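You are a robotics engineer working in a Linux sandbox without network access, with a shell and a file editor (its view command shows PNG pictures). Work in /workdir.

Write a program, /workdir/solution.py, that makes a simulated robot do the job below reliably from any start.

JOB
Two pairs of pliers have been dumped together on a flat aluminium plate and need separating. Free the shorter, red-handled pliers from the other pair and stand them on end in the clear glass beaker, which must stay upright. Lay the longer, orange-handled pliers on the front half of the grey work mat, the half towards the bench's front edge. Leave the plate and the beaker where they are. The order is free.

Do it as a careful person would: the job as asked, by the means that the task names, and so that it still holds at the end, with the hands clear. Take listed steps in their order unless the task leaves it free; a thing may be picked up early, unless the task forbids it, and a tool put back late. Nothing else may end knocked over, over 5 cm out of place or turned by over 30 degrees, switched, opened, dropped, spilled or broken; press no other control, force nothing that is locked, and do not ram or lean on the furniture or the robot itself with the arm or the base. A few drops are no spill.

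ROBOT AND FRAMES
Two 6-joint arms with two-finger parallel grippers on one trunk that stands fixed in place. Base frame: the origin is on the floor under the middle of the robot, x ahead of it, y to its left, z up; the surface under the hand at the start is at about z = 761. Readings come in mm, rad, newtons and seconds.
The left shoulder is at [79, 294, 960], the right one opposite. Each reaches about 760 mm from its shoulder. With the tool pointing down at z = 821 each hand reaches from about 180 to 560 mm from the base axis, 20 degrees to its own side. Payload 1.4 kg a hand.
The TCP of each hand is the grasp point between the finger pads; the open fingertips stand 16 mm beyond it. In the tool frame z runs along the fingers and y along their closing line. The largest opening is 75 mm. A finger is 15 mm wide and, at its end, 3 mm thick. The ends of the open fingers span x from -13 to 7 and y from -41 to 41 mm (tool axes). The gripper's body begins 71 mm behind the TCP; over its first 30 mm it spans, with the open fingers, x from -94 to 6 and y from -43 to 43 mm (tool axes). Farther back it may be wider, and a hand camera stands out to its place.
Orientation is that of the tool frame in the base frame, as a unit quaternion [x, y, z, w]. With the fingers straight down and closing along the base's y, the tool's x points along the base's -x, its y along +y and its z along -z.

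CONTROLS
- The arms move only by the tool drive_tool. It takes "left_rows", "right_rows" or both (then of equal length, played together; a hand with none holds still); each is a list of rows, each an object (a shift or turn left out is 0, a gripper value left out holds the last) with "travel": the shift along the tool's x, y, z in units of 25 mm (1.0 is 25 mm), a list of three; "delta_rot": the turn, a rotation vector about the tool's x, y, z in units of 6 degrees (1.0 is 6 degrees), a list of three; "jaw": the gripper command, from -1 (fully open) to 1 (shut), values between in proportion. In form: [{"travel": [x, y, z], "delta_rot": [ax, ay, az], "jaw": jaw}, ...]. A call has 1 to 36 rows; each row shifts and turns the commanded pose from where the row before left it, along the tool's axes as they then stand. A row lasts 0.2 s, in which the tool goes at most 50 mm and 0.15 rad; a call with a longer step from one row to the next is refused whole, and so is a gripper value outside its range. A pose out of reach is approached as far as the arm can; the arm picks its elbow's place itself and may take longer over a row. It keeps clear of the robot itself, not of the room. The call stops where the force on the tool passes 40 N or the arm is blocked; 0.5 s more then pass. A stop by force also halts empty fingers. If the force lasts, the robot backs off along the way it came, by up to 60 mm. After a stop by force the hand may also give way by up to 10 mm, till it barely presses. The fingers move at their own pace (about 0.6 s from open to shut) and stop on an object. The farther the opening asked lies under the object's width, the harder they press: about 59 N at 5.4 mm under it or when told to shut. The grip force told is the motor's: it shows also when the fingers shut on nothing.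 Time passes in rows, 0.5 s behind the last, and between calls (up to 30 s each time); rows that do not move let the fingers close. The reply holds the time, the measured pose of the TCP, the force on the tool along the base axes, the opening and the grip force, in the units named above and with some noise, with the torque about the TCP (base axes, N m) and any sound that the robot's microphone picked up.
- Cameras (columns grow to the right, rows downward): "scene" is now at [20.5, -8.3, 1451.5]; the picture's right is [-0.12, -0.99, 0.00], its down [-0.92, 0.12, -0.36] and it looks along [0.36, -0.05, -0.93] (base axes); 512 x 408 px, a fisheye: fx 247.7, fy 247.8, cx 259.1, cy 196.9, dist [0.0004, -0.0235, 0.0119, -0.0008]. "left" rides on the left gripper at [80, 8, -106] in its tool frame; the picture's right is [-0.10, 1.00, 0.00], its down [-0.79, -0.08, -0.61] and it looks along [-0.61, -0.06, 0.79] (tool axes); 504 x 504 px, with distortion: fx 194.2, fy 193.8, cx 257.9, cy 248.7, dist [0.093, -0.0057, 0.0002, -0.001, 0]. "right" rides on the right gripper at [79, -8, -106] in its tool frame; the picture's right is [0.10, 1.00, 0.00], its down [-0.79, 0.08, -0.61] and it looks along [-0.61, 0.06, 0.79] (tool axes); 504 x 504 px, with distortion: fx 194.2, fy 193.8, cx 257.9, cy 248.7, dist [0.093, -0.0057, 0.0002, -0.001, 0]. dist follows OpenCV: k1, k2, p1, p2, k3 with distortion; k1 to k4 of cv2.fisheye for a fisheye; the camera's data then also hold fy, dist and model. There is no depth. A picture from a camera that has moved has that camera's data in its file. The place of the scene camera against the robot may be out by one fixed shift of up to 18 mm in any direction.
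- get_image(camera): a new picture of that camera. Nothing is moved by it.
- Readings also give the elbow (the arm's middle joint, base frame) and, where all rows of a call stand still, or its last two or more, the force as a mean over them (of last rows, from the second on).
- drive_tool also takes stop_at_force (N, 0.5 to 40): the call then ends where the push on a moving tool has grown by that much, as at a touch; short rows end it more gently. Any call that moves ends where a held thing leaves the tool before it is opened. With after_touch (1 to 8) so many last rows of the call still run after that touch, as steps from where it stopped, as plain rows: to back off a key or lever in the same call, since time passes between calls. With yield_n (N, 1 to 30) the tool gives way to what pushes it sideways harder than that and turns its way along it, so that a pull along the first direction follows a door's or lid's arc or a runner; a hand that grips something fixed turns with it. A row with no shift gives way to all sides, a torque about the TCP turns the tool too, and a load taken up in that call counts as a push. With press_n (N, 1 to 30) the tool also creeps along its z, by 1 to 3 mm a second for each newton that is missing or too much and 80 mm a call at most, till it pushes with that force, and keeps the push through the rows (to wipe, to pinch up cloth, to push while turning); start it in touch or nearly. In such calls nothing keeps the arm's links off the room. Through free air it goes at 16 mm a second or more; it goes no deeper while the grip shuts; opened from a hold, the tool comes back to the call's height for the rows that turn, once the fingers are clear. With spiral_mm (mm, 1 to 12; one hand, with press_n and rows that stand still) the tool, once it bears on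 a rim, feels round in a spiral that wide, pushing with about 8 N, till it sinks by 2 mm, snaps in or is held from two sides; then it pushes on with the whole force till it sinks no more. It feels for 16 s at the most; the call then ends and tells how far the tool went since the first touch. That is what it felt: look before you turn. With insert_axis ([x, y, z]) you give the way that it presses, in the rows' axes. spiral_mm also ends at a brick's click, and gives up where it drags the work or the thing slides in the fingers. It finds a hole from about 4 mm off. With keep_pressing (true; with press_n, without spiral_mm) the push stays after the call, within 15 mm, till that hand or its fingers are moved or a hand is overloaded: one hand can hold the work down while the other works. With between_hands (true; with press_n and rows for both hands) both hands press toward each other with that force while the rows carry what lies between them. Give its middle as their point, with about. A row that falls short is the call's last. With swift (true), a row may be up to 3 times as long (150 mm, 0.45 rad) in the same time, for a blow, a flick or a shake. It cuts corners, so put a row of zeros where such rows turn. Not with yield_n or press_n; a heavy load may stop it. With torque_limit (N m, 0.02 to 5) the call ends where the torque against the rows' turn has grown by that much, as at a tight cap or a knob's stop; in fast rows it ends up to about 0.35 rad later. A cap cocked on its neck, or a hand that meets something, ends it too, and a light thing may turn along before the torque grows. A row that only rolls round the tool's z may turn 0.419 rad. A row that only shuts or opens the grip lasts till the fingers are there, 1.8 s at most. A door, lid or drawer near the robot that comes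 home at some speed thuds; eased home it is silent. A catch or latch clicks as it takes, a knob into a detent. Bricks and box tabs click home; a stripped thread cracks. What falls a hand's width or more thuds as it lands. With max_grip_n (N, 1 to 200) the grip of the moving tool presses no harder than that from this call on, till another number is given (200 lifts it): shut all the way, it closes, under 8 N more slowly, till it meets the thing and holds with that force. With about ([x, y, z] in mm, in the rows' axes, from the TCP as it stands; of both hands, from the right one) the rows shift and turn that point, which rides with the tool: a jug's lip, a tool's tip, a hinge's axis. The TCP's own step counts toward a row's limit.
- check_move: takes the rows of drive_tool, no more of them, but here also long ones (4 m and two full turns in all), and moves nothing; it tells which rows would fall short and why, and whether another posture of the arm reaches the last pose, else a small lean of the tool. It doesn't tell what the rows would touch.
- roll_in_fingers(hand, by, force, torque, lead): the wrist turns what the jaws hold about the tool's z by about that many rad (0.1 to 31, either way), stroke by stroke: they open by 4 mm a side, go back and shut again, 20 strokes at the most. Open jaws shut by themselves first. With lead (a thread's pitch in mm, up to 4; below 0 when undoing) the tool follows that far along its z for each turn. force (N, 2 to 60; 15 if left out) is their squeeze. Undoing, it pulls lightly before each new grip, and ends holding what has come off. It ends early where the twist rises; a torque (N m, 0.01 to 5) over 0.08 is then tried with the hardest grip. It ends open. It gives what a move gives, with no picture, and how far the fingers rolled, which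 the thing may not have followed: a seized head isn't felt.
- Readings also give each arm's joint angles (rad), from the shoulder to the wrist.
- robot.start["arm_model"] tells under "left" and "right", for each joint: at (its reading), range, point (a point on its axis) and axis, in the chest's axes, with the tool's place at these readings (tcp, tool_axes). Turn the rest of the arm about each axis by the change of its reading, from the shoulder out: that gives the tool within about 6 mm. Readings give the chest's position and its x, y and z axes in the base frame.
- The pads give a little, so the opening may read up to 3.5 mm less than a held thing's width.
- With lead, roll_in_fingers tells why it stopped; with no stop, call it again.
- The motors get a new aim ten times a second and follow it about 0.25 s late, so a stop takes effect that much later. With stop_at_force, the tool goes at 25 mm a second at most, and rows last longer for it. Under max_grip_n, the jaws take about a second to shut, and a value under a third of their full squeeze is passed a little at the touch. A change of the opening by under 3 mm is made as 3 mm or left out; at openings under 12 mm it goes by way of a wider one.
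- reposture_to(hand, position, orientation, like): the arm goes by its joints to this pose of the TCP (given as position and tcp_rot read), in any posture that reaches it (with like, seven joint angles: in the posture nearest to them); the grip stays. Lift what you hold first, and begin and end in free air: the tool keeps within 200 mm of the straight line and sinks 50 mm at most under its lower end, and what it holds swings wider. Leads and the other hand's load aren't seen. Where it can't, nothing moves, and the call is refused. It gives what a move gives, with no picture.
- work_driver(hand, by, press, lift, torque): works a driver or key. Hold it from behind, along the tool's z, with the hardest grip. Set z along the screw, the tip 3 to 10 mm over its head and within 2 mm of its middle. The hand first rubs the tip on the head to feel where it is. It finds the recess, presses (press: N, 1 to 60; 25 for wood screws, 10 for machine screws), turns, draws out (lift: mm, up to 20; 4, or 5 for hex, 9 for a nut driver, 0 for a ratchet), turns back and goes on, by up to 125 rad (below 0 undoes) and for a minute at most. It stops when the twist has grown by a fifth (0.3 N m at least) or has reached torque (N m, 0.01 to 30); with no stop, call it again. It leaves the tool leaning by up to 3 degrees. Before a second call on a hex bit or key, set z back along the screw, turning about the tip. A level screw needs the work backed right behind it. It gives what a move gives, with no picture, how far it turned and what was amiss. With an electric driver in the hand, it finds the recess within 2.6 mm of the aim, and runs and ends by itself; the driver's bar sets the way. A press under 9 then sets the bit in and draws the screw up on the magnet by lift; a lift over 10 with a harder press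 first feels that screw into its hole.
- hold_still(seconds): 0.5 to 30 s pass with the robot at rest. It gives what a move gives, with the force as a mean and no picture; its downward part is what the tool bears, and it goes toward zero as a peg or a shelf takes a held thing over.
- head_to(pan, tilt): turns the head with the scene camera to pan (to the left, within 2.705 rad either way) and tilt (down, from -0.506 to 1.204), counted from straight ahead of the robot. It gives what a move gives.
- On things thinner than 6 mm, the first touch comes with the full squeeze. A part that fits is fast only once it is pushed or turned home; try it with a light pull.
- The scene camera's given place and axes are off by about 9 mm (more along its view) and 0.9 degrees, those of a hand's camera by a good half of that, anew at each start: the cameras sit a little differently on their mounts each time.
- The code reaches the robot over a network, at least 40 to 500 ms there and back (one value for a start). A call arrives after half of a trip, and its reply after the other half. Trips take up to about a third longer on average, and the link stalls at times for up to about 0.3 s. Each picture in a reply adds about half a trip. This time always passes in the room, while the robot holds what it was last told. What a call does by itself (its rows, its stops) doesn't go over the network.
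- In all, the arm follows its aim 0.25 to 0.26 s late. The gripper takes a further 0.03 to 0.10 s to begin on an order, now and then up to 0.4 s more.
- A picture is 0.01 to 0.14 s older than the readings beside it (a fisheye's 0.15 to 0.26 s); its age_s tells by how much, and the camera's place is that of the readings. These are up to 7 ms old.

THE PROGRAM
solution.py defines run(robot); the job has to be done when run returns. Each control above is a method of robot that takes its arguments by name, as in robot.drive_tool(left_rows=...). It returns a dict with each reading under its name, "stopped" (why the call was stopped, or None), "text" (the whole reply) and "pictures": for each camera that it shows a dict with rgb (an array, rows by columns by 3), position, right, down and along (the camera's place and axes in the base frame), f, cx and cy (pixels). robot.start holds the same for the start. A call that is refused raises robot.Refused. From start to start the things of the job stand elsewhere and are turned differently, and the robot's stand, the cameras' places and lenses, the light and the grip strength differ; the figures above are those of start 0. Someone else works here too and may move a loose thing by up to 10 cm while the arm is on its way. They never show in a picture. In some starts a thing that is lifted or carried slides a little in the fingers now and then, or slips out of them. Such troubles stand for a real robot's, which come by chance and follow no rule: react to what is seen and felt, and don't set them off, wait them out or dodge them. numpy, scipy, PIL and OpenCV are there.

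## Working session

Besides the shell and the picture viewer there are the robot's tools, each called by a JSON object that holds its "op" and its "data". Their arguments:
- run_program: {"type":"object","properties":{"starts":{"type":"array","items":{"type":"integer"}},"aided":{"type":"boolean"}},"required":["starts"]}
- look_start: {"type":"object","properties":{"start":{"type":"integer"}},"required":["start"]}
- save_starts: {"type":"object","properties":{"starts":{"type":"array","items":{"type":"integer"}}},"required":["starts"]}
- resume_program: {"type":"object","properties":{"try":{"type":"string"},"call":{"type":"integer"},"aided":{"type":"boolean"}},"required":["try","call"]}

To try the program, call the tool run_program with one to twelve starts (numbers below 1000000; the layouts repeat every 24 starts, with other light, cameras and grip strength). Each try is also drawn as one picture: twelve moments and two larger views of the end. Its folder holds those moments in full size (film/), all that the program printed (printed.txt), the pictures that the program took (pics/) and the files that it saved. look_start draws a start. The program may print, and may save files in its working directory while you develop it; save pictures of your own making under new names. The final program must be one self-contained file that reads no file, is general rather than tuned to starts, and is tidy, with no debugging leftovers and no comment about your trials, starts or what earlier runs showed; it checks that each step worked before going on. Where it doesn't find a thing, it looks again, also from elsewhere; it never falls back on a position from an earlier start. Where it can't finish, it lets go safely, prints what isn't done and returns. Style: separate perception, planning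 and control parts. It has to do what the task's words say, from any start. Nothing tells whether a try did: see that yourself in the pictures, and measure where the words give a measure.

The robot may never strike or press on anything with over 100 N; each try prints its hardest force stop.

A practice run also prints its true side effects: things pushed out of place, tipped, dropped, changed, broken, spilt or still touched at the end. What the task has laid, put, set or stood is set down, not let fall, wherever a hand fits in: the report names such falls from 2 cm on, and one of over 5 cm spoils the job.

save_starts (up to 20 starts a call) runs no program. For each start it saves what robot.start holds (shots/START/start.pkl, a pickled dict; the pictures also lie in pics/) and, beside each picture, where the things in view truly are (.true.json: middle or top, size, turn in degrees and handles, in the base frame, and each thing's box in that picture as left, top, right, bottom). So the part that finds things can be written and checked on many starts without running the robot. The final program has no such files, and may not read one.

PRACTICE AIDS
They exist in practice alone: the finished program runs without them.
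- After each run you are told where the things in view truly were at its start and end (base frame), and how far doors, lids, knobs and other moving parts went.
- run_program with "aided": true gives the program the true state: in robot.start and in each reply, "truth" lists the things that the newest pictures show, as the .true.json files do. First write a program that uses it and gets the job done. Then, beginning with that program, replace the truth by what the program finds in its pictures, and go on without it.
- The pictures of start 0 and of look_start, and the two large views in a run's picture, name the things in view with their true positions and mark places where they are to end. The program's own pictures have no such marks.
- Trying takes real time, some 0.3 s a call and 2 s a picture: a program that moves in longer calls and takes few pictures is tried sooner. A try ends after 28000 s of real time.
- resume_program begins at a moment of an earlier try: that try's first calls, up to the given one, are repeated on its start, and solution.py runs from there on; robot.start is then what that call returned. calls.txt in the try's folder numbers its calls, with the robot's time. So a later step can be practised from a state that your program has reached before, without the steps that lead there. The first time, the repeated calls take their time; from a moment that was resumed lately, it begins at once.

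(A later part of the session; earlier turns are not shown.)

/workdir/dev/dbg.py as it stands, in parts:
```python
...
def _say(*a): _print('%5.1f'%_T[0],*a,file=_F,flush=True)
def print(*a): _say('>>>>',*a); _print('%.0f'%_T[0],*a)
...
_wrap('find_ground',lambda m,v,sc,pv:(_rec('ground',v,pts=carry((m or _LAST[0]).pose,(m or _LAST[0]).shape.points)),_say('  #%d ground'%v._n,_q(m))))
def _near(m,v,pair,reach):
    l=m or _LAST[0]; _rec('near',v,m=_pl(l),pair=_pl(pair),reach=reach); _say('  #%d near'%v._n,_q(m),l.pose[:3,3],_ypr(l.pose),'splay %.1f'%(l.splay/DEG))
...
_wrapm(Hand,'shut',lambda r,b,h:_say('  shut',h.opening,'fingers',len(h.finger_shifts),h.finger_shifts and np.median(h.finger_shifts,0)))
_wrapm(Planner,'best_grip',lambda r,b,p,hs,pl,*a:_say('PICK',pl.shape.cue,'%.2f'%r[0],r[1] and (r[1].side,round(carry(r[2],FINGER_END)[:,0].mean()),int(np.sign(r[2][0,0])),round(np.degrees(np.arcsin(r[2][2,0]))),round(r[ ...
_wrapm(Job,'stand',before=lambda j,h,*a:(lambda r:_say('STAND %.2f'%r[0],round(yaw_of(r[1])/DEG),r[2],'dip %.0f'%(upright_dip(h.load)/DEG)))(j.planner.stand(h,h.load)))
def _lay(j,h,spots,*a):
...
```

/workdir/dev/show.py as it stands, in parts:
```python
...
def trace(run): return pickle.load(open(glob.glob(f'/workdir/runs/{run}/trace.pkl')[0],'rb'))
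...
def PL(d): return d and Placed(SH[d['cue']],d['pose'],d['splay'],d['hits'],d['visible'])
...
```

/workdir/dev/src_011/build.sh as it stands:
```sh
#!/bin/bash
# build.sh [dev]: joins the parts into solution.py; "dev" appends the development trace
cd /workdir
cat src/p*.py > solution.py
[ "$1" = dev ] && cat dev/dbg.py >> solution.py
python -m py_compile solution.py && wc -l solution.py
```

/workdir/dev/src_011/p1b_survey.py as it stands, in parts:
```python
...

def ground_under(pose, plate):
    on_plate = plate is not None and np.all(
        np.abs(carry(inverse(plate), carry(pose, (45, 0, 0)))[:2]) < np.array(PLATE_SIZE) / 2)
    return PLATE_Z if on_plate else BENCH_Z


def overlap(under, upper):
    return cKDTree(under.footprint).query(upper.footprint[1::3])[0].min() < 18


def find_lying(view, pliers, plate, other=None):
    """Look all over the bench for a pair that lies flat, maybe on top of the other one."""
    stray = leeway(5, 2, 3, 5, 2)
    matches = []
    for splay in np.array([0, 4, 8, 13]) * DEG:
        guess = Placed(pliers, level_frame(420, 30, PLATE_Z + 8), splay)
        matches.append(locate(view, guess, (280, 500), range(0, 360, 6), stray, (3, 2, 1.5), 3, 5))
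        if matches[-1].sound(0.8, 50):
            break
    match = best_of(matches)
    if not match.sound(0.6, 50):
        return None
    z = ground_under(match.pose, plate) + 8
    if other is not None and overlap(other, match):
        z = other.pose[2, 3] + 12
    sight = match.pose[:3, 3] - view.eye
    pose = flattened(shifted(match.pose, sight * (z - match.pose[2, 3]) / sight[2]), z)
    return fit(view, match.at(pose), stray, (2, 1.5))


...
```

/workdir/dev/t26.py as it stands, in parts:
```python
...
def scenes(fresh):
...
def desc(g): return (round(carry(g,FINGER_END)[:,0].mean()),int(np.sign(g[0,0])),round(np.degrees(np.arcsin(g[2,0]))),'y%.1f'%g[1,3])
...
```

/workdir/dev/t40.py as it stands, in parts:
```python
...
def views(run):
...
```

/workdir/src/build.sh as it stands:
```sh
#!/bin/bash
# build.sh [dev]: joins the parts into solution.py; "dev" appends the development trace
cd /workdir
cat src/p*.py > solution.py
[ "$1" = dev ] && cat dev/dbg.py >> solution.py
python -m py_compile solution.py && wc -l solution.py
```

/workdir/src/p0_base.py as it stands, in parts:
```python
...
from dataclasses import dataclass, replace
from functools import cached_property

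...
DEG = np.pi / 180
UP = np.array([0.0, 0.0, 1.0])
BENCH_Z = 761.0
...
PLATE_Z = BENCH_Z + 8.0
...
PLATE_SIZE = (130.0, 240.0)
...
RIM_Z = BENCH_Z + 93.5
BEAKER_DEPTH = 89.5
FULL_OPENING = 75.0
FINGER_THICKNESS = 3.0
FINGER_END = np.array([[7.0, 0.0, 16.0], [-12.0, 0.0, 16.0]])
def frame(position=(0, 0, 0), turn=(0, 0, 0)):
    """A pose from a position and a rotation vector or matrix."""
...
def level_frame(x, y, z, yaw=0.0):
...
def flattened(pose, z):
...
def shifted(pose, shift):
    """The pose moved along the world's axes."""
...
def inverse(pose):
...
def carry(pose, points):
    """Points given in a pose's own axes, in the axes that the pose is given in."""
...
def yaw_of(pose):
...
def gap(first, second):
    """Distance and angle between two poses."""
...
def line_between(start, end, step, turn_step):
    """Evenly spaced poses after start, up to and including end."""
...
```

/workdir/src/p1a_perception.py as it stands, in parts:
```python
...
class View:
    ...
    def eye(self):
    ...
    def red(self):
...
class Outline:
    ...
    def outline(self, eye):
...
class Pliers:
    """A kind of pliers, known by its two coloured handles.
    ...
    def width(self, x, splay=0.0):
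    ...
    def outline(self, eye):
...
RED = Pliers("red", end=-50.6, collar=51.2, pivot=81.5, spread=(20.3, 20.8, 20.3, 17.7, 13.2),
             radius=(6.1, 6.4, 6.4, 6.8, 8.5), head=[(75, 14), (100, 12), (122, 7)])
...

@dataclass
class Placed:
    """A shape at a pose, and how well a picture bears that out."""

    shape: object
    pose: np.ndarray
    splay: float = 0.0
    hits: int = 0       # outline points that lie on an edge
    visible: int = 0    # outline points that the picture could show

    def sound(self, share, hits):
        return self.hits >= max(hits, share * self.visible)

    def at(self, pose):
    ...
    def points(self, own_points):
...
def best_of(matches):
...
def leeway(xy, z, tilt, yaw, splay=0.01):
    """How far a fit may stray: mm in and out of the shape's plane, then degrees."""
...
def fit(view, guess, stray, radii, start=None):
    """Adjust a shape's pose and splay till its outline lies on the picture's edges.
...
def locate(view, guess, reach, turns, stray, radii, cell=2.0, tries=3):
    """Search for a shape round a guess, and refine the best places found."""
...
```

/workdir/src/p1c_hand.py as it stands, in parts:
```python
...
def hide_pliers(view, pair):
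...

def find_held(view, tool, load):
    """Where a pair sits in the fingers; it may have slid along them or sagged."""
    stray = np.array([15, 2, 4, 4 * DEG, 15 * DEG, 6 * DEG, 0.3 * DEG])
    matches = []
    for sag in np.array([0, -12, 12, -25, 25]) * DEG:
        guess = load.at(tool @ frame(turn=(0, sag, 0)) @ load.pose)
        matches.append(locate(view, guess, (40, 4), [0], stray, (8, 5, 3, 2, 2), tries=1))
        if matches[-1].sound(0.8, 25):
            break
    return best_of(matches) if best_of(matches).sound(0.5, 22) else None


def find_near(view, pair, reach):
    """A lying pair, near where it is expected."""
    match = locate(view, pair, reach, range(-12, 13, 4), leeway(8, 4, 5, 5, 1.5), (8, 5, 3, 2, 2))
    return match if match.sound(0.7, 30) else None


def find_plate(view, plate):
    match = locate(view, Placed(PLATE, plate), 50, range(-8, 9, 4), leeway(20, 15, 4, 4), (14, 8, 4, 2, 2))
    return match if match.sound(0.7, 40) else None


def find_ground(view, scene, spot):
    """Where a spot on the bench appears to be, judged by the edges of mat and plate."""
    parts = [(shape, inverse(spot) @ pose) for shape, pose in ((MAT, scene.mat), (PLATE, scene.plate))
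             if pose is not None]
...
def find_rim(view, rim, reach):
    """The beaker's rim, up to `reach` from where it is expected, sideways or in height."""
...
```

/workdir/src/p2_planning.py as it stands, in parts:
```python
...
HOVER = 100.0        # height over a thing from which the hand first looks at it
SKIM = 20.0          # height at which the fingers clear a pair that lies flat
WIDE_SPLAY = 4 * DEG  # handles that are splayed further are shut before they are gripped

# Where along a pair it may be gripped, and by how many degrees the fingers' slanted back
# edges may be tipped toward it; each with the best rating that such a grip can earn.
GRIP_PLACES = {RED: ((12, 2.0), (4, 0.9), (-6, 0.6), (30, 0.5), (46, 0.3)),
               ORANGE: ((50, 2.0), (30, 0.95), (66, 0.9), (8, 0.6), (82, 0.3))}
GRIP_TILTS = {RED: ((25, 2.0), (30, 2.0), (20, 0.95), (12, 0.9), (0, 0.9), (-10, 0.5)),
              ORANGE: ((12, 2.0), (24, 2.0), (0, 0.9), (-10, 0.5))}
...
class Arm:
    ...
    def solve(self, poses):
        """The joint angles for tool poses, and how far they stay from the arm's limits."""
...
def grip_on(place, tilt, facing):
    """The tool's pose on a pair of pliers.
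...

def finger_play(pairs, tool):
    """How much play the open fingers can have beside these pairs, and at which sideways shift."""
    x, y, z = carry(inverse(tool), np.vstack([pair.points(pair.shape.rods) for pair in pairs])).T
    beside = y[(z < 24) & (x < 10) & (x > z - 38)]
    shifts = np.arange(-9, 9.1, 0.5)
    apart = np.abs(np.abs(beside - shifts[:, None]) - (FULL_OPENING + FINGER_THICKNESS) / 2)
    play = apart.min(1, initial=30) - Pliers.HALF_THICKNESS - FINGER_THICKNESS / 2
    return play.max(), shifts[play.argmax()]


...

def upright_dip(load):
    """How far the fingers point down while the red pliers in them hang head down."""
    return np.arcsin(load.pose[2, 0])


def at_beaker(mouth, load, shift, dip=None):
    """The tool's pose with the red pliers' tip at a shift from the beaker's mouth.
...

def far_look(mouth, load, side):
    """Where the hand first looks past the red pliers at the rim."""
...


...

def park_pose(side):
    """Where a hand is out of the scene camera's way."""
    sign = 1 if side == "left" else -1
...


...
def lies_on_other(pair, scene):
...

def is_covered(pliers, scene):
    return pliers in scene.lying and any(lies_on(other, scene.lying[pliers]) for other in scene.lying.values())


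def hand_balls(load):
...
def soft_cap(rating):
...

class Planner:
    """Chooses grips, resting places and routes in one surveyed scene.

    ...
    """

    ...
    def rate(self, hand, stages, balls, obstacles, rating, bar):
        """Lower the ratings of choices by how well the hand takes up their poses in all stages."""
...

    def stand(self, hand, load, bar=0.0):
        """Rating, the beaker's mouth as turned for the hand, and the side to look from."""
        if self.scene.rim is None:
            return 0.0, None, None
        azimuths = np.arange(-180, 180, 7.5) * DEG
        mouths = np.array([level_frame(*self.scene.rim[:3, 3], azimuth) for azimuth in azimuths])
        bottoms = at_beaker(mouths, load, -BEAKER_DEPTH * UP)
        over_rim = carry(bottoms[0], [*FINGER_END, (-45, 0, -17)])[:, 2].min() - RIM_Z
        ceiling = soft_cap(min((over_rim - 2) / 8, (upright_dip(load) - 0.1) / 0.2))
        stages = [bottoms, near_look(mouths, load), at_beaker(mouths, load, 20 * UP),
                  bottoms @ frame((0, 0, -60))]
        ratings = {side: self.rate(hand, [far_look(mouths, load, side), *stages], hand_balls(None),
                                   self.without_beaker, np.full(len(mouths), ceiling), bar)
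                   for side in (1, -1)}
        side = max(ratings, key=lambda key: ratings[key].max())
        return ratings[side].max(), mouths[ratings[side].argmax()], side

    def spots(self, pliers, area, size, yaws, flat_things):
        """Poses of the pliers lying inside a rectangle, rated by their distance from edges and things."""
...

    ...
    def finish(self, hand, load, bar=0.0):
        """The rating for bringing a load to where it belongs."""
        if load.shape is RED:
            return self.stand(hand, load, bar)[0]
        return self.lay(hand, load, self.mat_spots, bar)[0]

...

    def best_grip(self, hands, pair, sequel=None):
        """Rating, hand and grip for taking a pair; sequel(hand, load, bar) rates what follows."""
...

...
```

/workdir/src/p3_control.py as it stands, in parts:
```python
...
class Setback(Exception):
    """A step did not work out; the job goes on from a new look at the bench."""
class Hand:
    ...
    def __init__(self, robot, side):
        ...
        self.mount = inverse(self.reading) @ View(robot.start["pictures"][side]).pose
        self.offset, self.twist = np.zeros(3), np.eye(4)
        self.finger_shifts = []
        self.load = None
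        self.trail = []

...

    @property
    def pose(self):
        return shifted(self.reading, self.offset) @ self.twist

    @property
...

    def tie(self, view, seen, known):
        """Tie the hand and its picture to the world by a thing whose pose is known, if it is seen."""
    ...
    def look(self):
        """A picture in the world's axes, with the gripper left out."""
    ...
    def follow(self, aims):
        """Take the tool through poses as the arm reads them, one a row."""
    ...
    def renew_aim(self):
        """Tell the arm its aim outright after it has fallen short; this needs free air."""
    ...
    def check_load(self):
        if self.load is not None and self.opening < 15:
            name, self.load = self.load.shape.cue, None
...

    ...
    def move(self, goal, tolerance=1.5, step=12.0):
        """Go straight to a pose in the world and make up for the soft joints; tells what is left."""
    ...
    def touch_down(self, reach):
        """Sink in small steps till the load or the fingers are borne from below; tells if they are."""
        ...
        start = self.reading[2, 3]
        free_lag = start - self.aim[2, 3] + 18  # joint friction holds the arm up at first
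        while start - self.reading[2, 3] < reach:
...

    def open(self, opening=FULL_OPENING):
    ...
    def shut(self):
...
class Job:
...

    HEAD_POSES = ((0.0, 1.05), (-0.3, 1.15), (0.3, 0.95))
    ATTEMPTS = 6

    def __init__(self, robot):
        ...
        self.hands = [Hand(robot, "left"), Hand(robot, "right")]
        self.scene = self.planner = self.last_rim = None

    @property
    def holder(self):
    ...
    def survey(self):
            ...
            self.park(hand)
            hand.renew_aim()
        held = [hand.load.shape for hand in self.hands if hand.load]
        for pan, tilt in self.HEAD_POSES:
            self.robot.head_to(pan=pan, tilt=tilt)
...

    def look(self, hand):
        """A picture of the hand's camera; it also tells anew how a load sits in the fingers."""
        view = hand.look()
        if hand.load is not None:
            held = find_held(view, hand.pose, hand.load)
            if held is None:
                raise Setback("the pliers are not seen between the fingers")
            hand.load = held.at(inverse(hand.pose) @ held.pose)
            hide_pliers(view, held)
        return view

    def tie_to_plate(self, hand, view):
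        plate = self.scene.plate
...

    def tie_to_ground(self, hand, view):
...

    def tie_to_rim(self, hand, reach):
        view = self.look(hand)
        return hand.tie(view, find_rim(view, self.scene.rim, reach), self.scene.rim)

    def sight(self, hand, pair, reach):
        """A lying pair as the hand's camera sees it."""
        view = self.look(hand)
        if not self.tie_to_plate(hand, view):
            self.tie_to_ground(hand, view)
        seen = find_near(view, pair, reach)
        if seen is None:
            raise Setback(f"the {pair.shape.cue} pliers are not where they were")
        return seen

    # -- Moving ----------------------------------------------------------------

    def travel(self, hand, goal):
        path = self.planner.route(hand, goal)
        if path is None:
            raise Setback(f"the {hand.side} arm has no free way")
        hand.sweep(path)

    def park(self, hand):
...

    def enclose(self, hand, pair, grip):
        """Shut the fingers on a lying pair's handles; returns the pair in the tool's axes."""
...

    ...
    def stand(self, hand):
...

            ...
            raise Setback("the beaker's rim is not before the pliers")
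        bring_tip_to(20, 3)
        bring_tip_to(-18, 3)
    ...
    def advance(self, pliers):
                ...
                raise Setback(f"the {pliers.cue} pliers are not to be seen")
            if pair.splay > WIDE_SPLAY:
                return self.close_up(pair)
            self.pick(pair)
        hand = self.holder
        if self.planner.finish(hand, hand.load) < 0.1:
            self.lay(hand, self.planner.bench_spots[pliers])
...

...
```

```bash
cd /workdir && cp -r src dev/src_013 && python - <<'EOF'
import re
def sub(path, old, new):
    s=open(path).read(); assert s.count(old)==1,(path,s.count(old),old); open(path,'w').write(s.replace(old,new))
def between(path, start, end, new):
    s=open(path).read(); i=s.index(start); j=s.index(end,i) if end else len(s); open(path,'w').write(s[:i]+new+s[j:])

# ---- survey
p='src/p1b_survey.py'
between(p,'def ground_under','def overlap','''def ground_under(pair, plate):
    """The height of the plate or the bench under each point of a pair's footprint."""
    if plate is None:
        return np.full(len(pair.footprint), BENCH_Z)
    on_plate = np.abs(carry(inverse(plate), pair.footprint)[:, :2]) < np.array(PLATE_SIZE) / 2
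    return np.where(on_plate.all(1), PLATE_Z, BENCH_Z)


''')
sub(p,"z = ground_under(match.pose, plate) + 8","z = ground_under(match, plate).mean() + 8")

# ---- hand pictures
p='src/p1c_hand.py'
between(p,'def find_held','def find_plate','''def find_held(view, tool, load):
    """Where a pair sits in the fingers: as before, unless it has clearly slid or sagged."""
    sideways, splay = (6, 6 * DEG) if held_by_one_handle(load) else (2, 0.3 * DEG)
    before = fit(view, load.at(tool @ load.pose),
                 np.array([0.5, sideways, 0.5, DEG, DEG, 5 * DEG, splay]), (5, 3, 2, 2))
    stray = np.array([15, sideways, 4, 4 * DEG, 15 * DEG, 6 * DEG, splay])
    matches = []
    for sag in np.array([0, -12, 12, -25, 25]) * DEG:
        guess = load.at(tool @ frame(turn=(0, sag, 0)) @ load.pose)
        matches.append(locate(view, guess, (40, 4), [0], stray, (8, 5, 3, 2, 2), tries=1))
        if matches[-1].sound(0.8, 25):
            break
    slid = best_of(matches)
    match = slid if slid.hits > before.hits + 0.15 * before.visible else before
    return match if match.sound(0.5, 22) else None


def find_near(view, pair, reach, tilt):
    """A lying pair, up to `reach` and about `tilt` degrees from where it is expected."""
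    rolls = np.array([0, -14, 14] if tilt > 5 else [0]) * DEG
    match = best_of([locate(view, pair.at(pair.pose @ frame(turn=(roll, 0, 0))), reach, range(-12, 13, 4),
                            leeway(8, 1.5 + tilt / 2, tilt, 5, 1.5), (8, 5, 3, 2, 2)) for roll in rolls])
    return match if match.sound(0.65, 30) else None


''')
sub(p,'def find_held(view','''def held_by_one_handle(load):
    """A load is a pair of pliers whose pose is given in the tool's axes."""
    return abs(inverse(load.pose)[1, 3]) > 9


def find_held(view''')

# ---- perception: handle middle
p='src/p1a_perception.py'
sub(p,'''    @property
    def footprint(self):
        return self.points(self.shape.footprint)
''','''    def handle(self, x, side):
        """The middle of one of a pair's handles, at a place along it."""
        return self.points(np.array([(x, side * self.shape.spread(x), 0)]))[0]

    @property
    def footprint(self):
        return self.points(self.shape.footprint)
''')

# ---- planning
p='src/p2_planning.py'
sub(p,'''WIDE_SPLAY = 4 * DEG  # handles that are splayed further are shut before they are gripped
''','''WIDE_SPLAY = 4 * DEG  # handles that are splayed further are shut before they are gripped
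NARROW_OPENING = 36.0  # for taking a single handle
FAIR = 0.15          # a rating that will do
''')
between(p,'def finger_play','def upright_dip','''def grips_on(pair, one_handle):
    """Poses of the tool on a pair, each with the best rating that it can earn.

    A grip spans both handles or, with the fingers level, takes only the higher one.
    """
    for (place, by_place), facing, (tilt, by_tilt) in itertools.product(
            GRIP_PLACES[pair.shape], (1, -1), GRIP_TILTS[pair.shape]):
        if one_handle:
            side = 1 if pair.pose[2, 1] > 0 else -1
            along = pair.handle(place + 5, side) - pair.handle(place - 5, side)
            seat = level_frame(*pair.handle(place, side), np.arctan2(along[1], along[0]))
            yield inverse(pair.pose) @ seat @ grip_on(0, tilt * DEG, facing), min(by_place, by_tilt)
        else:
            spare = (FULL_OPENING - pair.shape.width(place, pair.splay)) / 10
            yield grip_on(place, tilt * DEG, facing), min(by_place, by_tilt, soft_cap(spare))


def rods_beside(pairs, tool, depth):
    """Where along the closing line these pairs lie, as far as the fingers reach down beside them."""
    rods = np.vstack([np.empty((0, 3))] + [pair.points(pair.shape.rods) for pair in pairs])
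    x, y, z = carry(inverse(tool), rods).T
    return y[(z < FINGER_END[0, 2] - depth) & (x < 10) & (x > z - 38)]


def finger_play(pairs, tool, opening):
    """How much play the open fingers can have beside these pairs, and at which sideways shift."""
    shifts = np.arange(-9, 9.1, 0.5)
    apart = np.abs(np.abs(rods_beside(pairs, tool, -8) - shifts[:, None]) - (opening + FINGER_THICKNESS) / 2)
    play = apart.min(1, initial=30) - Pliers.HALF_THICKNESS - FINGER_THICKNESS / 2
    return play.max(), shifts[play.argmax()]


def would_pinch(pairs, tool, opening, width):
    """Whether the fingers would catch one of these pairs as they shut to a width."""
    off_middle = np.abs(rods_beside(pairs, tool, 4))
    return np.any((off_middle > width / 2 - 3) & (off_middle < opening / 2 + 9))


def held_width(load):
    """The width of what lies between the fingers."""
    place = inverse(load.pose)[0, 3]
    if held_by_one_handle(load):
        return 2 * float(load.shape.radius(np.clip(place, load.shape.end, load.shape.collar)))
    return load.shape.width(place, load.splay)


def centred(load):
    """A load as it sits once the fingers have shut on it."""
    place, side, _ = inverse(load.pose)[:3, 3]
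    if held_by_one_handle(load):
        return load.at(shifted(load.pose, (0, -load.handle(place, np.sign(side))[1], 0)))
    return Placed(load.shape, shifted(load.pose, (0, -carry(load.pose, (place, 0, 0))[1], 0)))


''')
between(p,'def far_look','def park_pose','''def first_look(mouth, load):
    """Where the hand first looks past the red pliers at the rim."""
    return at_beaker(mouth, load, (-45, 0, 45), 33 * DEG)


def last_look(mouth, load):
    """Where it looks again before they go in."""
    return at_beaker(mouth, load, (-40, 0, 22), 30 * DEG)


''')
sub(p,'''def is_covered(''','''def resting_height(pair, scene):
    """The height of a pair's middle if it lies flat on one surface, else None."""
    ground = ground_under(pair, scene.plate)
    if lies_on_other(pair, scene) or np.mean(ground == np.median(ground)) < 0.8:
        return None
    return np.median(ground) + 7.5


def is_covered(''')
sub(p,'''class Planner:
''','''@dataclass
class Grip:
    """A hand's pose on a pair, and the opening with which it gets there."""

    hand: object
    pose: np.ndarray
    opening: float
    rating: float


class Planner:
''')
between(p,'    def stand(self, hand','    def spots','''    def stand(self, hand, load, bar=0.0):
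        """Rating, and the beaker's mouth as turned for the hand."""
        if self.scene.rim is None:
            return 0.0, None
        azimuths = np.arange(-180, 180, 7.5) * DEG
        mouths = np.array([level_frame(*self.scene.rim[:3, 3], azimuth) for azimuth in azimuths])
        bottoms = at_beaker(mouths, load, -BEAKER_DEPTH * UP)
        over_rim = carry(bottoms[0], [*FINGER_END, (-45, 0, -17)])[:, 2].min() - RIM_Z
        ceiling = soft_cap(min((over_rim - 2) / 8, (upright_dip(load) - 0.1) / 0.2))
        stages = [bottoms, first_look(mouths, load), last_look(mouths, load),
                  at_beaker(mouths, load, 20 * UP), bottoms @ frame((0, 0, -60))]
        ratings = self.rate(hand, stages, hand_balls(None), self.without_beaker,
                            np.full(len(mouths), ceiling), bar)
        return ratings.max(), mouths[ratings.argmax()]

''')
sub(p,'''        """The rating for bringing a load to where it belongs."""
''','''        """The rating for bringing a load to where it belongs."""
        if held_by_one_handle(load):
            return 0.0
''')
between(p,'    def best_grip',None,'''    def best_grip(self, hands, pair, sequel=None, one_handle=False):
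        """The best grip on a pair, or None; sequel(hand, load, bar) rates what follows."""
        others = [other for other in self.scene.lying.values() if other.shape is not pair.shape]
        opening = NARROW_OPENING if one_handle else FULL_OPENING
        best, bar = None, 0.03
        for (grip, ceiling), hand in itertools.product(grips_on(pair, one_handle), hands):
            tool, load = pair.pose @ grip, centred(pair.at(inverse(grip)))
            play, shift = finger_play([pair, *others], tool, opening)
            if one_handle:  # a finger that lands on the lower pair is low enough for the top handle
                ceiling = min(ceiling, soft_cap(0.3 + max(play, 0) / 10))
            elif would_pinch(others, tool, opening, held_width(load)):
                continue
            else:
                ceiling = min(ceiling, soft_cap((play - 1) / 3))
            rating = self.rate(hand, [tool[None], shifted(tool[None], HOVER * UP)], hand_balls(None),
                               self.everything, [ceiling], bar)[0]
            if sequel and rating > bar:
                rating = min(rating, sequel(hand, load, bar))
            if rating > bar:
                best, bar = Grip(hand, grip @ frame((0, shift, 0)), opening, rating), rating + 0.03
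        return best

    def pick(self, hands, pair, one_handle=False):
        """A grip that serves to the end, or else at least for putting the pair aside."""
        ways = [(self.finish, False), (self.put_aside, False), (self.put_aside, True)]
        poor = []
        for way in ways[-1:] if one_handle else ways:
            grip = self.best_grip(hands, pair, *way)
            if grip and grip.rating > FAIR:
                return grip
            poor += [grip] if grip else []
        return max(poor, key=lambda grip: grip.rating, default=None)


''')

# ---- control
p='src/p3_control.py'
sub(p,'''        self.offset, self.twist = np.zeros(3), np.eye(4)
        self.finger_shifts = []
        self.load = None
''','''        self.offset = self.usual_offset = np.zeros(3)
        self.twist = np.eye(4)
        self.finger_shifts = []
        self.load, self.load_seen = None, False
''')
sub(p,"self.opening < 15:","self.opening < 6:")
sub(p,"free_lag = start - self.aim[2, 3] + 18  # joint friction holds the arm up at first",
      "free_lag = min(start - self.aim[2, 3] + 18, 6)  # joint friction holds the arm up at first")
sub(p,"ATTEMPTS = 6","ATTEMPTS = 10")
sub(p,'''        self.scene = self.planner = self.last_rim = None
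''','''        self.scene = self.planner = self.last_rim = None
        self.missed_grips = 0
''')
sub(p,'''            hand.renew_aim()
''','''            hand.renew_aim()
            hand.offset = hand.usual_offset
''')
between(p,'    def look(self, hand):','    def tie_to_plate','''    def look(self, hand):
        """A picture of the hand's camera; it also tells anew how a load sits in the fingers."""
        view = hand.look()
        if hand.load is not None:
            held = find_held(view, hand.pose, hand.load)
            hand.load_seen = held is not None
            if hand.load_seen:
                hand.load = held.at(inverse(hand.pose) @ held.pose)
            hide_pliers(view, hand.load.at(hand.pose @ hand.load.pose))
        return view

''')
between(p,'    def tie_to_rim','    # -- Moving','''    def tie_to_rim(self, hand, reach):
        view = self.look(hand)
        if not hand.load_seen:
            raise Setback("the pliers have shifted in the fingers")
        return hand.tie(view, find_rim(view, self.scene.rim, reach), self.scene.rim)

    def sight(self, hand, pair, first):
        """A lying pair as the hand's camera sees it, for the first time or once more."""
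        view = self.look(hand)
        if not self.tie_to_plate(hand, view):
            self.tie_to_ground(hand, view)
        height = resting_height(pair, self.scene)
        if height is None:
            seen = find_near(view, pair, 40 if first else 15, 10 if first else 5)
        else:
            seen = find_near(view, pair.at(flattened(pair.pose, height)), 40 if first else 15, 1)
        if seen is None:
            raise Setback(f"the {pair.shape.cue} pliers are not where they were")
        self.scene.lying[pair.shape] = seen
        return seen

''')
between(p,'    def enclose','        bring_tip_to(20, 3)','''    def hover(self, pair, choose):
        """Bring a hand over a pair and settle on a grip, by choose(hands, pair), from what it sees."""
        hands, arrived = self.hands, False
        for _ in range(3):
            grip = choose(hands, pair)
            if grip is None:
                raise Setback(f"no hand has a useful grip on the {pair.shape.cue} pliers")
            hand, above = grip.hand, shifted(pair.pose @ grip.pose, HOVER * UP)
            distance, angle = gap(hand.pose, above)
            if arrived and distance < 60 and angle < 35 * DEG:
                return pair, grip
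            hand.open()
            self.travel(hand, above)
            pair = self.sight(hand, pair, first=True)
            for other in self.hands:
                if other is hand or not other.finger_shifts:
                    other.offset = other.usual_offset = hand.offset
            hands, arrived = [hand], True
        return pair, grip

    def enclose(self, pair, grip):
        """Shut the fingers on a lying pair; returns the pair in the tool's axes."""
        hand, name = grip.hand, pair.shape.cue
        flat = resting_height(pair, self.scene) is not None
        hand.open(grip.opening)
        for height, tolerance in ((42, 2.5), (19, 1.5), (8 if flat else 4, 1.5)):
            hand.move(shifted(pair.pose @ grip.pose, height * UP), tolerance)
            pair = self.sight(hand, pair, first=False)
        goal = pair.pose @ grip.pose
        hand.move(shifted(goal, 4 * flat * UP))
        if flat:
            hand.touch_down(10)
        self.missed_grips += 1
        if hand.pose[2, 3] - goal[2, 3] > (7 if flat else 5):
            raise Setback(f"the fingers do not get round the {name} pliers")
        load = centred(pair.at(inverse(hand.pose) @ pair.pose))
        hand.shut()
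        if not -7 < hand.opening - held_width(load) < 6:
            hand.open(grip.opening)
            raise Setback(f"the fingers did not shut on the {name} pliers alone")
        self.missed_grips = 0
        return load

    def close_up(self, pair):
        """Squeeze a pair that lies open, so that the fingers fit round more of it."""
        pair, grip = self.hover(pair, self.planner.best_grip)
        self.enclose(pair, grip)
        grip.hand.open()

    def pick(self, pair):
        """Take up a lying pair with a grip that suits what follows; after a miss, in another way."""
        one_handle = self.missed_grips % 2 == 1 and resting_height(pair, self.scene) is None
        pair, grip = self.hover(pair, partial(self.planner.pick, one_handle=one_handle))
        hand = grip.hand
        hand.load, hand.trail = self.enclose(pair, grip), []
        hand.follow(line_between(hand.aim, shifted(hand.aim, 42 * UP), 6, 1))
        hand.follow(line_between(hand.aim, shifted(hand.aim, (HOVER - 20) * UP), 15, 1))
        self.tie_to_ground(hand, self.look(hand))

    def stand(self, hand):
        """Stand the red pliers head down in the beaker."""
        _, mouth = self.planner.stand(hand, hand.load)

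        def bring_tip_to(height, tolerance):
            hand.move(at_beaker(mouth, hand.load, height * UP), tolerance)

        self.travel(hand, shifted(first_look(mouth, hand.load), 25 * UP - 15 * mouth[:3, 0]))
        hand.move(first_look(mouth, hand.load), 6)
        if not self.tie_to_rim(hand, 40):
            raise Setback("the beaker is not where it was")
        hand.move(last_look(mouth, hand.load), 4)
        if not self.tie_to_rim(hand, 15):
            raise Setback("the beaker's rim is not before the pliers")
''')
sub(p,'''            if pair.splay > WIDE_SPLAY:
''','''            if pair.splay > WIDE_SPLAY and not lies_on_other(pair, self.scene) and not self.missed_grips % 2:
''')
sub(p,"if self.planner.finish(hand, hand.load) < 0.1:","if not hand.load_seen or self.planner.finish(hand, hand.load) < 0.05:")
sub('src/p0_base.py',"from functools import cached_property","from functools import cached_property, partial")

# ---- dbg
p='dev/dbg.py'
sub(p,"def _near(m,v,pair,reach):","def _near(m,v,pair,reach,*a):")
sub(p,"""_say('PICK',pl.shape.cue,'%.2f'%r[0],r[1] and (r[1].side,round(carry(r[2],FINGER_END)[:,0].mean()),int(np.sign(r[2][0,0])),round(np.degrees(np.arcsin(r[2][2,0]))),round(r[2][1,3],1)))""",
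 """_say('PICK',pl.shape.cue,[getattr(x,'__name__',x) for x in a],r and ('%.2f'%r.rating,r.hand.side,round(carry(r.pose,FINGER_END)[:,0].mean()),int(np.sign(r.pose[0,0])),round(np.degrees(np.arcsin(r.pose[2,0]))),float(round(r.pose[1,3],1))))""")
sub(p,"round(yaw_of(r[1])/DEG),r[2],","round(yaw_of(r[1])/DEG),")
EOF
src/build.sh dev && cd dev && cat > t43.py <<'EOF'
# plans on recorded scenes + the pile of 013 start 4
from t26 import *
for n,sc,hands in scenes(0):
    P=Planner(sc); t=time.process_time(); red=sc.lying[RED]
    g=P.pick(hands,red); out=[n,'%.2f'%g.rating,g.hand.side,desc(g.pose)]
    for z,roll in ((790,8),(785,5),(785,9)):
        r=red.at(flattened(red.pose,z)@frame(turn=(roll*DEG,-2.5*DEG,0))); sc.lying[RED]=r
        g=P.pick(hands[:1],r); out+=['|','%.2f'%g.rating,desc(g.pose),g.opening]
    r=red.at(shifted(flattened(red.pose,785),(-23,5,0))@frame(turn=(0,0,7*DEG))@frame(turn=(-18*DEG,-5*DEG,0))); sc.lying[RED]=r
    g=P.pick(hands[:1],r); out+=['| pile','%.2f'%g.rating,desc(g.pose),g.opening]
    print(*out,'%.1fs'%(time.process_time()-t))
EOF
python t43.py
```

```text
1686 solution.py
0 0.94 left (12, 1, 25, 'y-4.5') | 0.73 (12, 1, 20, 'y-5.5') 75.0 | 0.90 (12, -1, 12, 'y-5.0') 75.0 | 0.50 (30, -1, 0, 'y-5.5') 75.0 | pile 0.73 (11, -1, 14, 'y-20.3') 36.0 2.8s
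1 0.82 left (12, 1, 25, 'y-4.5') | 0.54 (12, 1, 12, 'y-5.0') 75.0 | 0.90 (12, -1, 0, 'y-5.0') 75.0 | 0.50 (30, -1, 0, 'y-5.5') 75.0 | pile 0.69 (3, -1, 3, 'y-18.1') 36.0 1.8s
2 1.00 left (12, 1, 25, 'y-4.5') | 0.82 (12, 1, 20, 'y-5.5') 75.0 | 0.90 (12, 1, 0, 'y-5.0') 75.0 | 0.50 (12, 1, -10, 'y-5.0') 75.0 | pile 1.00 (12, 1, 21, 'y-22.7') 36.0 2.0s
4 0.96 left (12, 1, 30, 'y-4.5') | 0.55 (4, 1, 12, 'y-5.5') 75.0 | 0.90 (12, -1, 12, 'y-5.0') 75.0 | 0.50 (30, -1, 0, 'y-5.5') 75.0 | pile 0.76 (3, -1, 15, 'y-19.6') 36.0 1.8s
7 0.90 left (4, 1, 30, 'y-5.0') | 0.50 (-6, 1, 12, 'y-6.0') 75.0 | 0.90 (12, -1, 12, 'y-5.0') 75.0 | 0.50 (30, -1, 0, 'y-5.5') 75.0 | pile 0.77 (3, -1, 15, 'y-19.5') 36.0 1.7s
9 0.83 left (12, 1, 25, 'y-5.0') | 0.55 (12, 1, 12, 'y-5.5') 75.0 | 0.90 (12, -1, 12, 'y-5.5') 75.0 | 0.50 (12, 1, -10, 'y-5.5') 75.0 | pile 1.02 (12, 1, 26, 'y-22.8') 36.0 1.6s
11 0.95 left (12, 1, 20, 'y-4.5') | 0.62 (12, 1, 20, 'y-5.5') 75.0 | 0.90 (12, -1, 12, 'y-5.0') 75.0 | 0.50 (12, 1, -10, 'y-5.0') 75.0 | pile 1.02 (12, 1, 21, 'y-23.1') 36.0 2.0s
15 0.98 left (12, 1, 30, 'y-4.5') | 0.55 (4, 1, 12, 'y-5.5') 75.0 | 0.90 (12, -1, 12, 'y-5.0') 75.0 | 0.50 (30, -1, 0, 'y-5.5') 75.0 | pile 0.77 (3, -1, 15, 'y-19.3') 36.0 2.3s
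16 0.81 left (12, 1, 20, 'y-4.5') | 0.55 (12, 1, 12, 'y-5.5') 75.0 | 0.89 (12, -1, 0, 'y-5.0') 75.0 | 0.50 (30, -1, 0, 'y-5.5') 75.0 | pile 0.69 (3, -1, 3, 'y-18.4') 36.0 1.6s
17 0.94 left (12, 1, 25, 'y-5.0') | 0.73 (12, 1, 20, 'y-5.5') 75.0 | 0.90 (12, 1, 0, 'y-5.0') 75.0 | 0.50 (12, 1, -10, 'y-5.5') 75.0 | pile 1.01 (12, 1, 21, 'y-22.8') 36.0 1.4s
19 0.93 left (12, 1, 20, 'y-4.5') | 0.65 (12, 1, 20, 'y-5.5') 75.0 | 0.90 (12, -1, 12, 'y-5.0') 75.0 | 0.50 (12, 1, -10, 'y-5.5') 75.0 | pile 1.02 (12, 1, 26, 'y-22.7') 36.0 2.7s
20 0.95 left (12, 1, 25, 'y-4.5') | 0.65 (12, 1, 20, 'y-5.5') 75.0 | 0.90 (12, -1, 12, 'y-5.0') 75.0 | 0.50 (30, -1, 0, 'y-5.5') 75.0 | pile 0.79 (3, -1, 15, 'y-19.4') 36.0 1.6s
```

```bash
cd /workdir/dev && cat > t44.py <<'EOF'
from t40 import *
def rise(upper,under,handles):
    f=lambda p:p.points(p.shape.rods[p.shape.rods[:,0]<(p.shape.collar if handles else 999)])
    a,b=f(upper)[:,None],f(under); ap=np.linalg.norm((a-b)[...,:2],axis=-1)
    return (b[...,2]-a[...,2]+np.sqrt(np.maximum(13.5**2-ap**2,0)))[ap<13.5].max(initial=-9)
for run in ('013_start4','013_start1','013_start7','013_start2','011_start9','011_start11','011_start15','011_start16'):
    L=trace(run)['log']
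    for e,v,lk in views(run):
        if e['reach']!=40 or e['m']['cue']!='red': continue
        sc=[x for x in L if x['kind']=='scene' and x['n']<e['n']][-1]['scene']; o=[PL(p) for p in sc['lying'] if p['cue']=='orange'][0]
        m=find_near(v,PL(e['pair']),40,10)
        if m is None: continue
        hide_pliers(v,m); o2=locate(v,o,15,range(-8,9,4),leeway(8,3,1,5,.5),(8,5,3,2,2))
        def top(o):
            t=m.pose@grip_on(12,25*DEG,1); x,y,z=carry(inverse(t),o.points(o.shape.rods)).T; k=(x<10)&(x>z-38)&(np.abs(y)>23)&(np.abs(y)<46)
            return 16-z[k].min(initial=40)
        print(run,e['n'],m.hits,m.pose[2,3].round(1),ypr(m.pose)[1:],'rise %.1f %.1f'%(rise(m,o,1),rise(m,o,0)),'top %.1f'%top(o),'| refit',o2.hits,o2.visible,(o2.pose-o.pose)[:3,3],'rise %.1f'%rise(m,o2,1),'top %.1f'%top(o2))
EOF
python t44.py; cat > t45.py <<'EOF'
from t26 import *
for n,sc,hands in scenes(0):
    P=Planner(sc); red=sc.lying[RED]; h=hands[0]; out=[n]
    for roll,pitch in ((0,0),(8,0),(0,-2.5),(8,-2.5)):
        r=red.at(flattened(red.pose,790)@frame(turn=(roll*DEG,pitch*DEG,0))); tool=r.pose@grip_on(12,25*DEG,1)
        j,m=h.arm.solve(shifted(np.array([tool,shifted(tool,100*UP)]),-h.offset)); out+=[m.round(2),np.minimum(j-h.arm.low,h.arm.high-j).argmin(1)]
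    np.set_printoptions(precision=2); print(*out)
print(h.arm.low,h.arm.high,j)
EOF
python t45.py
```

```text
013_start4 4 94 789.5 [-3.   7.1] rise 1.6 1.6 top 7.2 | refit 39 38 [-2.8 -0.5  0.1] rise -1.1 top 7.4
013_start4 9 92 785.6 [-7.5 -9.6] rise -4.1 -3.4 top 29.9 | refit 39 38 [-1.7 -1.2  0.1] rise -2.8 top 31.3
013_start4 14 94 787.4 [ -5.2 -17.4] rise -5.9 -4.1 top 39.2 | refit 39 36 [-1.9 -1.1 -0.4] rise -5.9 top 38.0
013_start4 19 94 785.4 [ -4.7 -15.1] rise -2.8 -1.2 top 35.9 | refit 40 38 [-1.8 -0.6 -0.1] rise -2.6 top 35.3
013_start4 24 94 785.3 [ -4.8 -14.7] rise -2.7 -1.0 top 35.2 | refit 39 38 [-1.4  0.1 -0.7] rise -3.1 top 32.4
013_start4 29 83 791.6 [  4.5 -17.1] rise -1.6 8.4 top 11.4 | refit 43 43 [-0.6  0.7 -0. ] rise -1.6 top 11.6
013_start1 4 94 788.1 [-1.7  8. ] rise 1.8 1.8 top 10.8 | refit 38 38 [-1.  -1.  -0.7] rise -0.0 top 9.9
013_start7 4 94 788.5 [-2.4  4.9] rise 0.3 0.3 top 6.9 | refit 40 39 [-1.2 -0.1 -0. ] rise -0.8 top 7.1
013_start7 9 94 791.2 [-1.4 -4.4] rise 1.2 1.2 top -1.1 | refit 19 17 [ 0.2  1.4 -0.1] rise 0.8 top -0.6
013_start7 14 94 790.0 [-2.3  0.6] rise 3.5 3.5 top -1.2 | refit 19 17 [-1.7 -2.7 -0.5] rise 3.3 top -2.8
013_start2 4 94 784.7 [-1.8  6.5] rise 3.8 4.4 top 16.1 | refit 39 37 [-0.2 -0.7 -1.4] rise 2.3 top 12.8
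011_start9 4 94 785.7 [-2.9  5.4] rise 3.4 3.4 top 13.5 | refit 37 36 [-0.6 -1.  -0.1] rise 2.7 top 13.0
011_start11 4 94 787.1 [-0.5  7.6] rise 2.5 3.4 top 10.1 | refit 38 37 [-1.3  0.1  0.1] rise 2.1 top 10.5
011_start15 4 84 786.1 [-1.3  4.9] rise 3.8 3.8 top 10.5 | refit 22 19 [-2.4 -0.9 -1.2] rise 1.4 top 7.5
011_start15 9 94 782.3 [-4.  16.2] rise 1.3 2.9 top 25.6 | refit 38 35 [-1.5 -0.3 -1.6] rise -1.0 top 18.6
011_start16 4 94 786.7 [-1.7  6.2] rise 2.9 2.9 top 10.7 | refit 35 33 [-1.3 -1.2  1.2] rise 3.0 top 14.9
011_start16 9 94 782.3 [-7.2  8.2] rise 4.7 4.7 top 36.0 | refit 40 39 [-0.8 -0.7 -0.4] rise 2.6 top 35.3
011_start16 14 94 782.6 [-5.1 14.4] rise 6.1 6.1 top 38.5 | refit 37 36 [-0.8  0.1 -1.1] rise 3.3 top 35.8
011_start16 19 94 784.2 [-4.7 15.4] rise 5.3 5.3 top 35.6 | refit 39 35 [-1.   0.7 -0.9] rise 2.2 top 33.3
011_start16 24 94 781.6 [-2.2 16.1] rise 8.9 8.9 top 33.7 | refit 33 31 [-1.3  0.5 -1.1] rise 5.4 top 31.6
011_start16 29 94 781.2 [-2.2 16. ] rise 7.6 7.6 top 36.5 | refit 35 33 [-0.8  0.3 -2. ] rise 5.6 top 33.3
0 [0.33 0.33] [5 5] [0.32 0.32] [5 5] [0.35 0.35] [5 5] [0.33 0.33] [5 5]
1 [0.22 0.22] [5 5] [0.22 0.22] [5 5] [0.23 0.23] [5 5] [0.22 0.22] [5 5]
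2 [0.5 0.5] [5 5] [0.49 0.49] [5 5] [0.52 0.52] [5 5] [0.51 0.51] [5 5]
4 [0.17 0.17] [5 5] [0.16 0.16] [5 5] [0.18 0.18] [5 5] [0.17 0.17] [5 5]
7 [0.13 0.13] [5 5] [0.12 0.12] [5 5] [0.15 0.15] [5 5] [0.13 0.13] [5 5]
9 [0.48 0.48] [5 5] [0.48 0.48] [5 5] [0.5 0.5] [5 5] [0.49 0.49] [5 5]
11 [0.52 0.52] [5 5] [0.51 0.51] [5 5] [0.53 0.53] [5 5] [0.53 0.53] [5 5]
15 [0.18 0.18] [5 5] [0.17 0.17] [5 5] [0.19 0.19] [5 5] [0.18 0.18] [5 5]
16 [0.23 0.23] [5 5] [0.22 0.22] [5 5] [0.24 0.24] [5 5] [0.23 0.23] [5 5]
17 [0.5 0.5] [5 5] [0.5 0.5] [5 5] [0.52 0.52] [5 5] [0.52 0.52] [5 5]
19 [0.49 0.49] [5 5] [0.48 0.48] [5 5] [0.51 0.51] [5 5] [0.51 0.51] [5 5]
20 [0.19 0.19] [5 5] [0.18 0.18] [5 5] [0.2 0.2] [5 5] [0.19 0.19] [5 5]
[-2.58 -1.54  0.03 -1.54  0.03 -2.06] [3.02 2.06 3.05 1.54 3.11 2.06] [[0.38 0.49 2.2  0.15 1.17 1.95]
 [0.38 0.24 2.06 0.54 1.17 1.95]]
```

```bash
cd /workdir && python - <<'EOF'
exec(open('/dev/stdin').read()) if 0 else None
open('dev/ed.py','w').write('''def sub(path, old, new):
    s=open(path).read(); assert s.count(old)==1,(path,s.count(old),old); open(path,'w').write(s.replace(old,new))
def between(path, start, end, new):
    s=open(path).read(); i=s.index(start); j=s.index(end,i) if end else len(s); open(path,'w').write(s[:i]+new+s[j:])
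''')
exec(open('dev/ed.py').read())
p='src/p2_planning.py'
between(p,'def rods_beside','def finger_play','''def rods_beside(pairs, tool, depth):
    """Where on the closing line these pairs lie, as far as they are `depth` inside a finger's outline."""
    rods = np.vstack([np.empty((0, 3))] + [pair.points(pair.shape.rods) for pair in pairs])
    x, y, z = carry(inverse(tool), rods).T
    (front, _, end), (back, _, _) = FINGER_END
    inside = np.min([front - x, end - z, (x - back + end - z) / np.sqrt(2)], axis=0)
    return y[inside > depth]


''')
EOF
cd dev && sed -i 's/k=(x<10)&(x>z-38)&/k=/; s/return 16-z\[k\].min(initial=40)/return np.min([7-x,16-z,(x+28-z)\/2**.5],0)[k].max(initial=-20)/' t44.py && python t44.py | cut -c1-150 && python t43.py
```

```text
013_start4 4 94 789.5 [-3.   7.1] rise 1.6 1.6 top -2.1 | refit 39 38 [-2.8 -0.5  0.1] rise -1.1 top -1.7
013_start4 9 92 785.6 [-7.5 -9.6] rise -4.1 -3.4 top 4.0 | refit 39 38 [-1.7 -1.2  0.1] rise -2.8 top 3.4
013_start4 14 94 787.4 [ -5.2 -17.4] rise -5.9 -4.1 top 7.8 | refit 39 36 [-1.9 -1.1 -0.4] rise -5.9 top 6.7
013_start4 19 94 785.4 [ -4.7 -15.1] rise -2.8 -1.2 top 7.6 | refit 40 38 [-1.8 -0.6 -0.1] rise -2.6 top 6.9
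013_start4 24 94 785.3 [ -4.8 -14.7] rise -2.7 -1.0 top 7.0 | refit 39 38 [-1.4  0.1 -0.7] rise -3.1 top 6.1
013_start4 29 83 791.6 [  4.5 -17.1] rise -1.6 8.4 top 3.0 | refit 43 43 [-0.6  0.7 -0. ] rise -1.6 top 3.1
013_start1 4 94 788.1 [-1.7  8. ] rise 1.8 1.8 top -0.0 | refit 38 38 [-1.  -1.  -0.7] rise -0.0 top -0.3
013_start7 4 94 788.5 [-2.4  4.9] rise 0.3 0.3 top -1.7 | refit 40 39 [-1.2 -0.1 -0. ] rise -0.8 top -1.7
013_start7 9 94 791.2 [-1.4 -4.4] rise 1.2 1.2 top -4.6 | refit 19 17 [ 0.2  1.4 -0.1] rise 0.8 top -4.5
013_start7 14 94 790.0 [-2.3  0.6] rise 3.5 3.5 top -5.0 | refit 19 17 [-1.7 -2.7 -0.5] rise 3.3 top -5.5
013_start2 4 94 784.7 [-1.8  6.5] rise 3.8 4.4 top 2.3 | refit 39 37 [-0.2 -0.7 -1.4] rise 2.3 top 1.3
011_start9 4 94 785.7 [-2.9  5.4] rise 3.4 3.4 top 0.8 | refit 37 36 [-0.6 -1.  -0.1] rise 2.7 top 1.0
011_start11 4 94 787.1 [-0.5  7.6] rise 2.5 3.4 top 0.8 | refit 38 37 [-1.3  0.1  0.1] rise 2.1 top 1.0
011_start15 4 84 786.1 [-1.3  4.9] rise 3.8 3.8 top 0.1 | refit 22 19 [-2.4 -0.9 -1.2] rise 1.4 top -0.6
011_start15 9 94 782.3 [-4.  16.2] rise 1.3 2.9 top 12.9 | refit 38 35 [-1.5 -0.3 -1.6] rise -1.0 top 11.9
011_start16 4 94 786.7 [-1.7  6.2] rise 2.9 2.9 top 0.3 | refit 35 33 [-1.3 -1.2  1.2] rise 3.0 top 1.9
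011_start16 9 94 782.3 [-7.2  8.2] rise 4.7 4.7 top 6.0 | refit 40 39 [-0.8 -0.7 -0.4] rise 2.6 top 5.7
011_start16 14 94 782.6 [-5.1 14.4] rise 6.1 6.1 top 8.7 | refit 37 36 [-0.8  0.1 -1.1] rise 3.3 top 8.0
011_start16 19 94 784.2 [-4.7 15.4] rise 5.3 5.3 top 8.0 | refit 39 35 [-1.   0.7 -0.9] rise 2.2 top 7.5
011_start16 24 94 781.6 [-2.2 16.1] rise 8.9 8.9 top 10.9 | refit 33 31 [-1.3  0.5 -1.1] rise 5.4 top 10.0
011_start16 29 94 781.2 [-2.2 16. ] rise 7.6 7.6 top 11.5 | refit 35 33 [-0.8  0.3 -2. ] rise 5.6 top 9.9
0 0.94 left (12, 1, 25, 'y-4.5') | 0.66 (12, 1, 20, 'y-5.5') 75.0 | 0.77 (12, 1, 25, 'y-5.5') 75.0 | 0.70 (12, 1, 20, 'y-5.5') 75.0 | pile 0.72 (3, -1, 22, 'y-19.7') 36.0 0.9s
1 0.82 left (12, 1, 25, 'y-4.5') | 0.49 (12, 1, 25, 'y-5.5') 75.0 | 0.64 (12, 1, 25, 'y-5.0') 75.0 | 0.56 (12, 1, 20, 'y-5.0') 75.0 | pile 0.61 (3, -1, 3, 'y-17.6') 36.0 0.7s
2 1.00 left (12, 1, 25, 'y-4.5') | 0.78 (12, 1, 20, 'y-5.5') 75.0 | 0.82 (12, 1, 25, 'y-5.5') 75.0 | 0.82 (12, 1, 20, 'y-5.5') 75.0 | pile 0.78 (11, 1, 21, 'y-18.5') 36.0 0.7s
4 0.96 left (12, 1, 30, 'y-4.5') | 0.78 (12, 1, 25, 'y-5.5') 75.0 | 0.85 (12, 1, 25, 'y-5.0') 75.0 | 0.78 (12, 1, 25, 'y-5.5') 75.0 | pile 0.71 (3, -1, 15, 'y-20.1') 36.0 0.7s
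7 0.90 left (4, 1, 30, 'y-5.0') | 0.65 (12, 1, 25, 'y-6.0') 75.0 | 0.68 (12, 1, 25, 'y-5.5') 75.0 | 0.68 (12, 1, 30, 'y-6.0') 75.0 | pile 0.73 (3, -1, 15, 'y-20.0') 36.0 0.8s
9 0.83 left (12, 1, 25, 'y-5.0') | 0.52 (12, 1, 25, 'y-6.0') 75.0 | 0.66 (12, 1, 20, 'y-5.5') 75.0 | 0.52 (12, 1, 25, 'y-6.0') 75.0 | pile 0.30 (46, 1, -10, 'y8.0') 75.0 0.7s
11 0.90 left (12, 1, 25, 'y-4.5') | 0.62 (12, 1, 25, 'y-5.5') 75.0 | 0.77 (12, 1, 20, 'y-5.0') 75.0 | 0.62 (12, 1, 25, 'y-5.5') 75.0 | pile 0.79 (11, 1, 21, 'y-18.9') 36.0 0.7s
15 0.90 left (12, 1, 25, 'y-4.5') | 0.70 (12, 1, 25, 'y-5.5') 75.0 | 0.78 (12, 1, 25, 'y-5.0') 75.0 | 0.70 (12, 1, 25, 'y-5.5') 75.0 | pile 0.74 (3, -1, 15, 'y-19.8') 36.0 0.9s
16 0.75 left (12, 1, 25, 'y-4.5') | 0.53 (12, 1, 20, 'y-5.5') 75.0 | 0.57 (12, 1, 25, 'y-5.0') 75.0 | 0.54 (12, 1, 25, 'y-5.5') 75.0 | pile 0.62 (3, -1, 3, 'y-17.5') 36.0 1.0s
17 0.94 left (12, 1, 25, 'y-5.0') | 0.73 (12, 1, 20, 'y-5.5') 75.0 | 0.77 (12, 1, 25, 'y-5.5') 75.0 | 0.72 (12, 1, 20, 'y-5.5') 75.0 | pile 0.80 (11, 1, 21, 'y-18.6') 36.0 1.1s
19 0.89 left (12, 1, 25, 'y-5.0') | 0.56 (12, 1, 25, 'y-6.0') 75.0 | 0.73 (12, 1, 25, 'y-5.5') 75.0 | 0.65 (12, 1, 20, 'y-5.5') 75.0 | pile 0.80 (11, 1, 21, 'y-18.7') 36.0 1.3s
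20 0.95 left (12, 1, 25, 'y-4.5') | 0.65 (12, 1, 20, 'y-5.5') 75.0 | 0.65 (12, 1, 25, 'y-5.5') 75.0 | 0.65 (12, 1, 20, 'y-5.5') 75.0 | pile 0.79 (3, -1, 15, 'y-19.4') 36.0 1.2s
```

```bash
cd /workdir && python - <<'EOF'
exec(open('dev/ed.py').read())
p='src/p2_planning.py'
between(p,'    def pick(self',None,'''    def pick(self, hands, pair, one_handle=False):
        """A grip that serves to the end, or else the best one for putting the pair aside."""
        grips = [] if one_handle else [self.best_grip(hands, pair, self.finish)]
        if not any(grip and grip.rating > FAIR for grip in grips):
            grips += [self.best_grip(hands, pair, self.put_aside, way) for way in {one_handle, True}]
        return max(filter(None, grips), key=lambda grip: grip.rating, default=None)


''')
sub(p,"rods_beside(pairs, tool, 4)","rods_beside(pairs, tool, 3.5)")
sub(p,"FAIR = 0.15 ","FAIR = 0.2  ")
EOF
src/build.sh dev
```

```text
1684 solution.py
```

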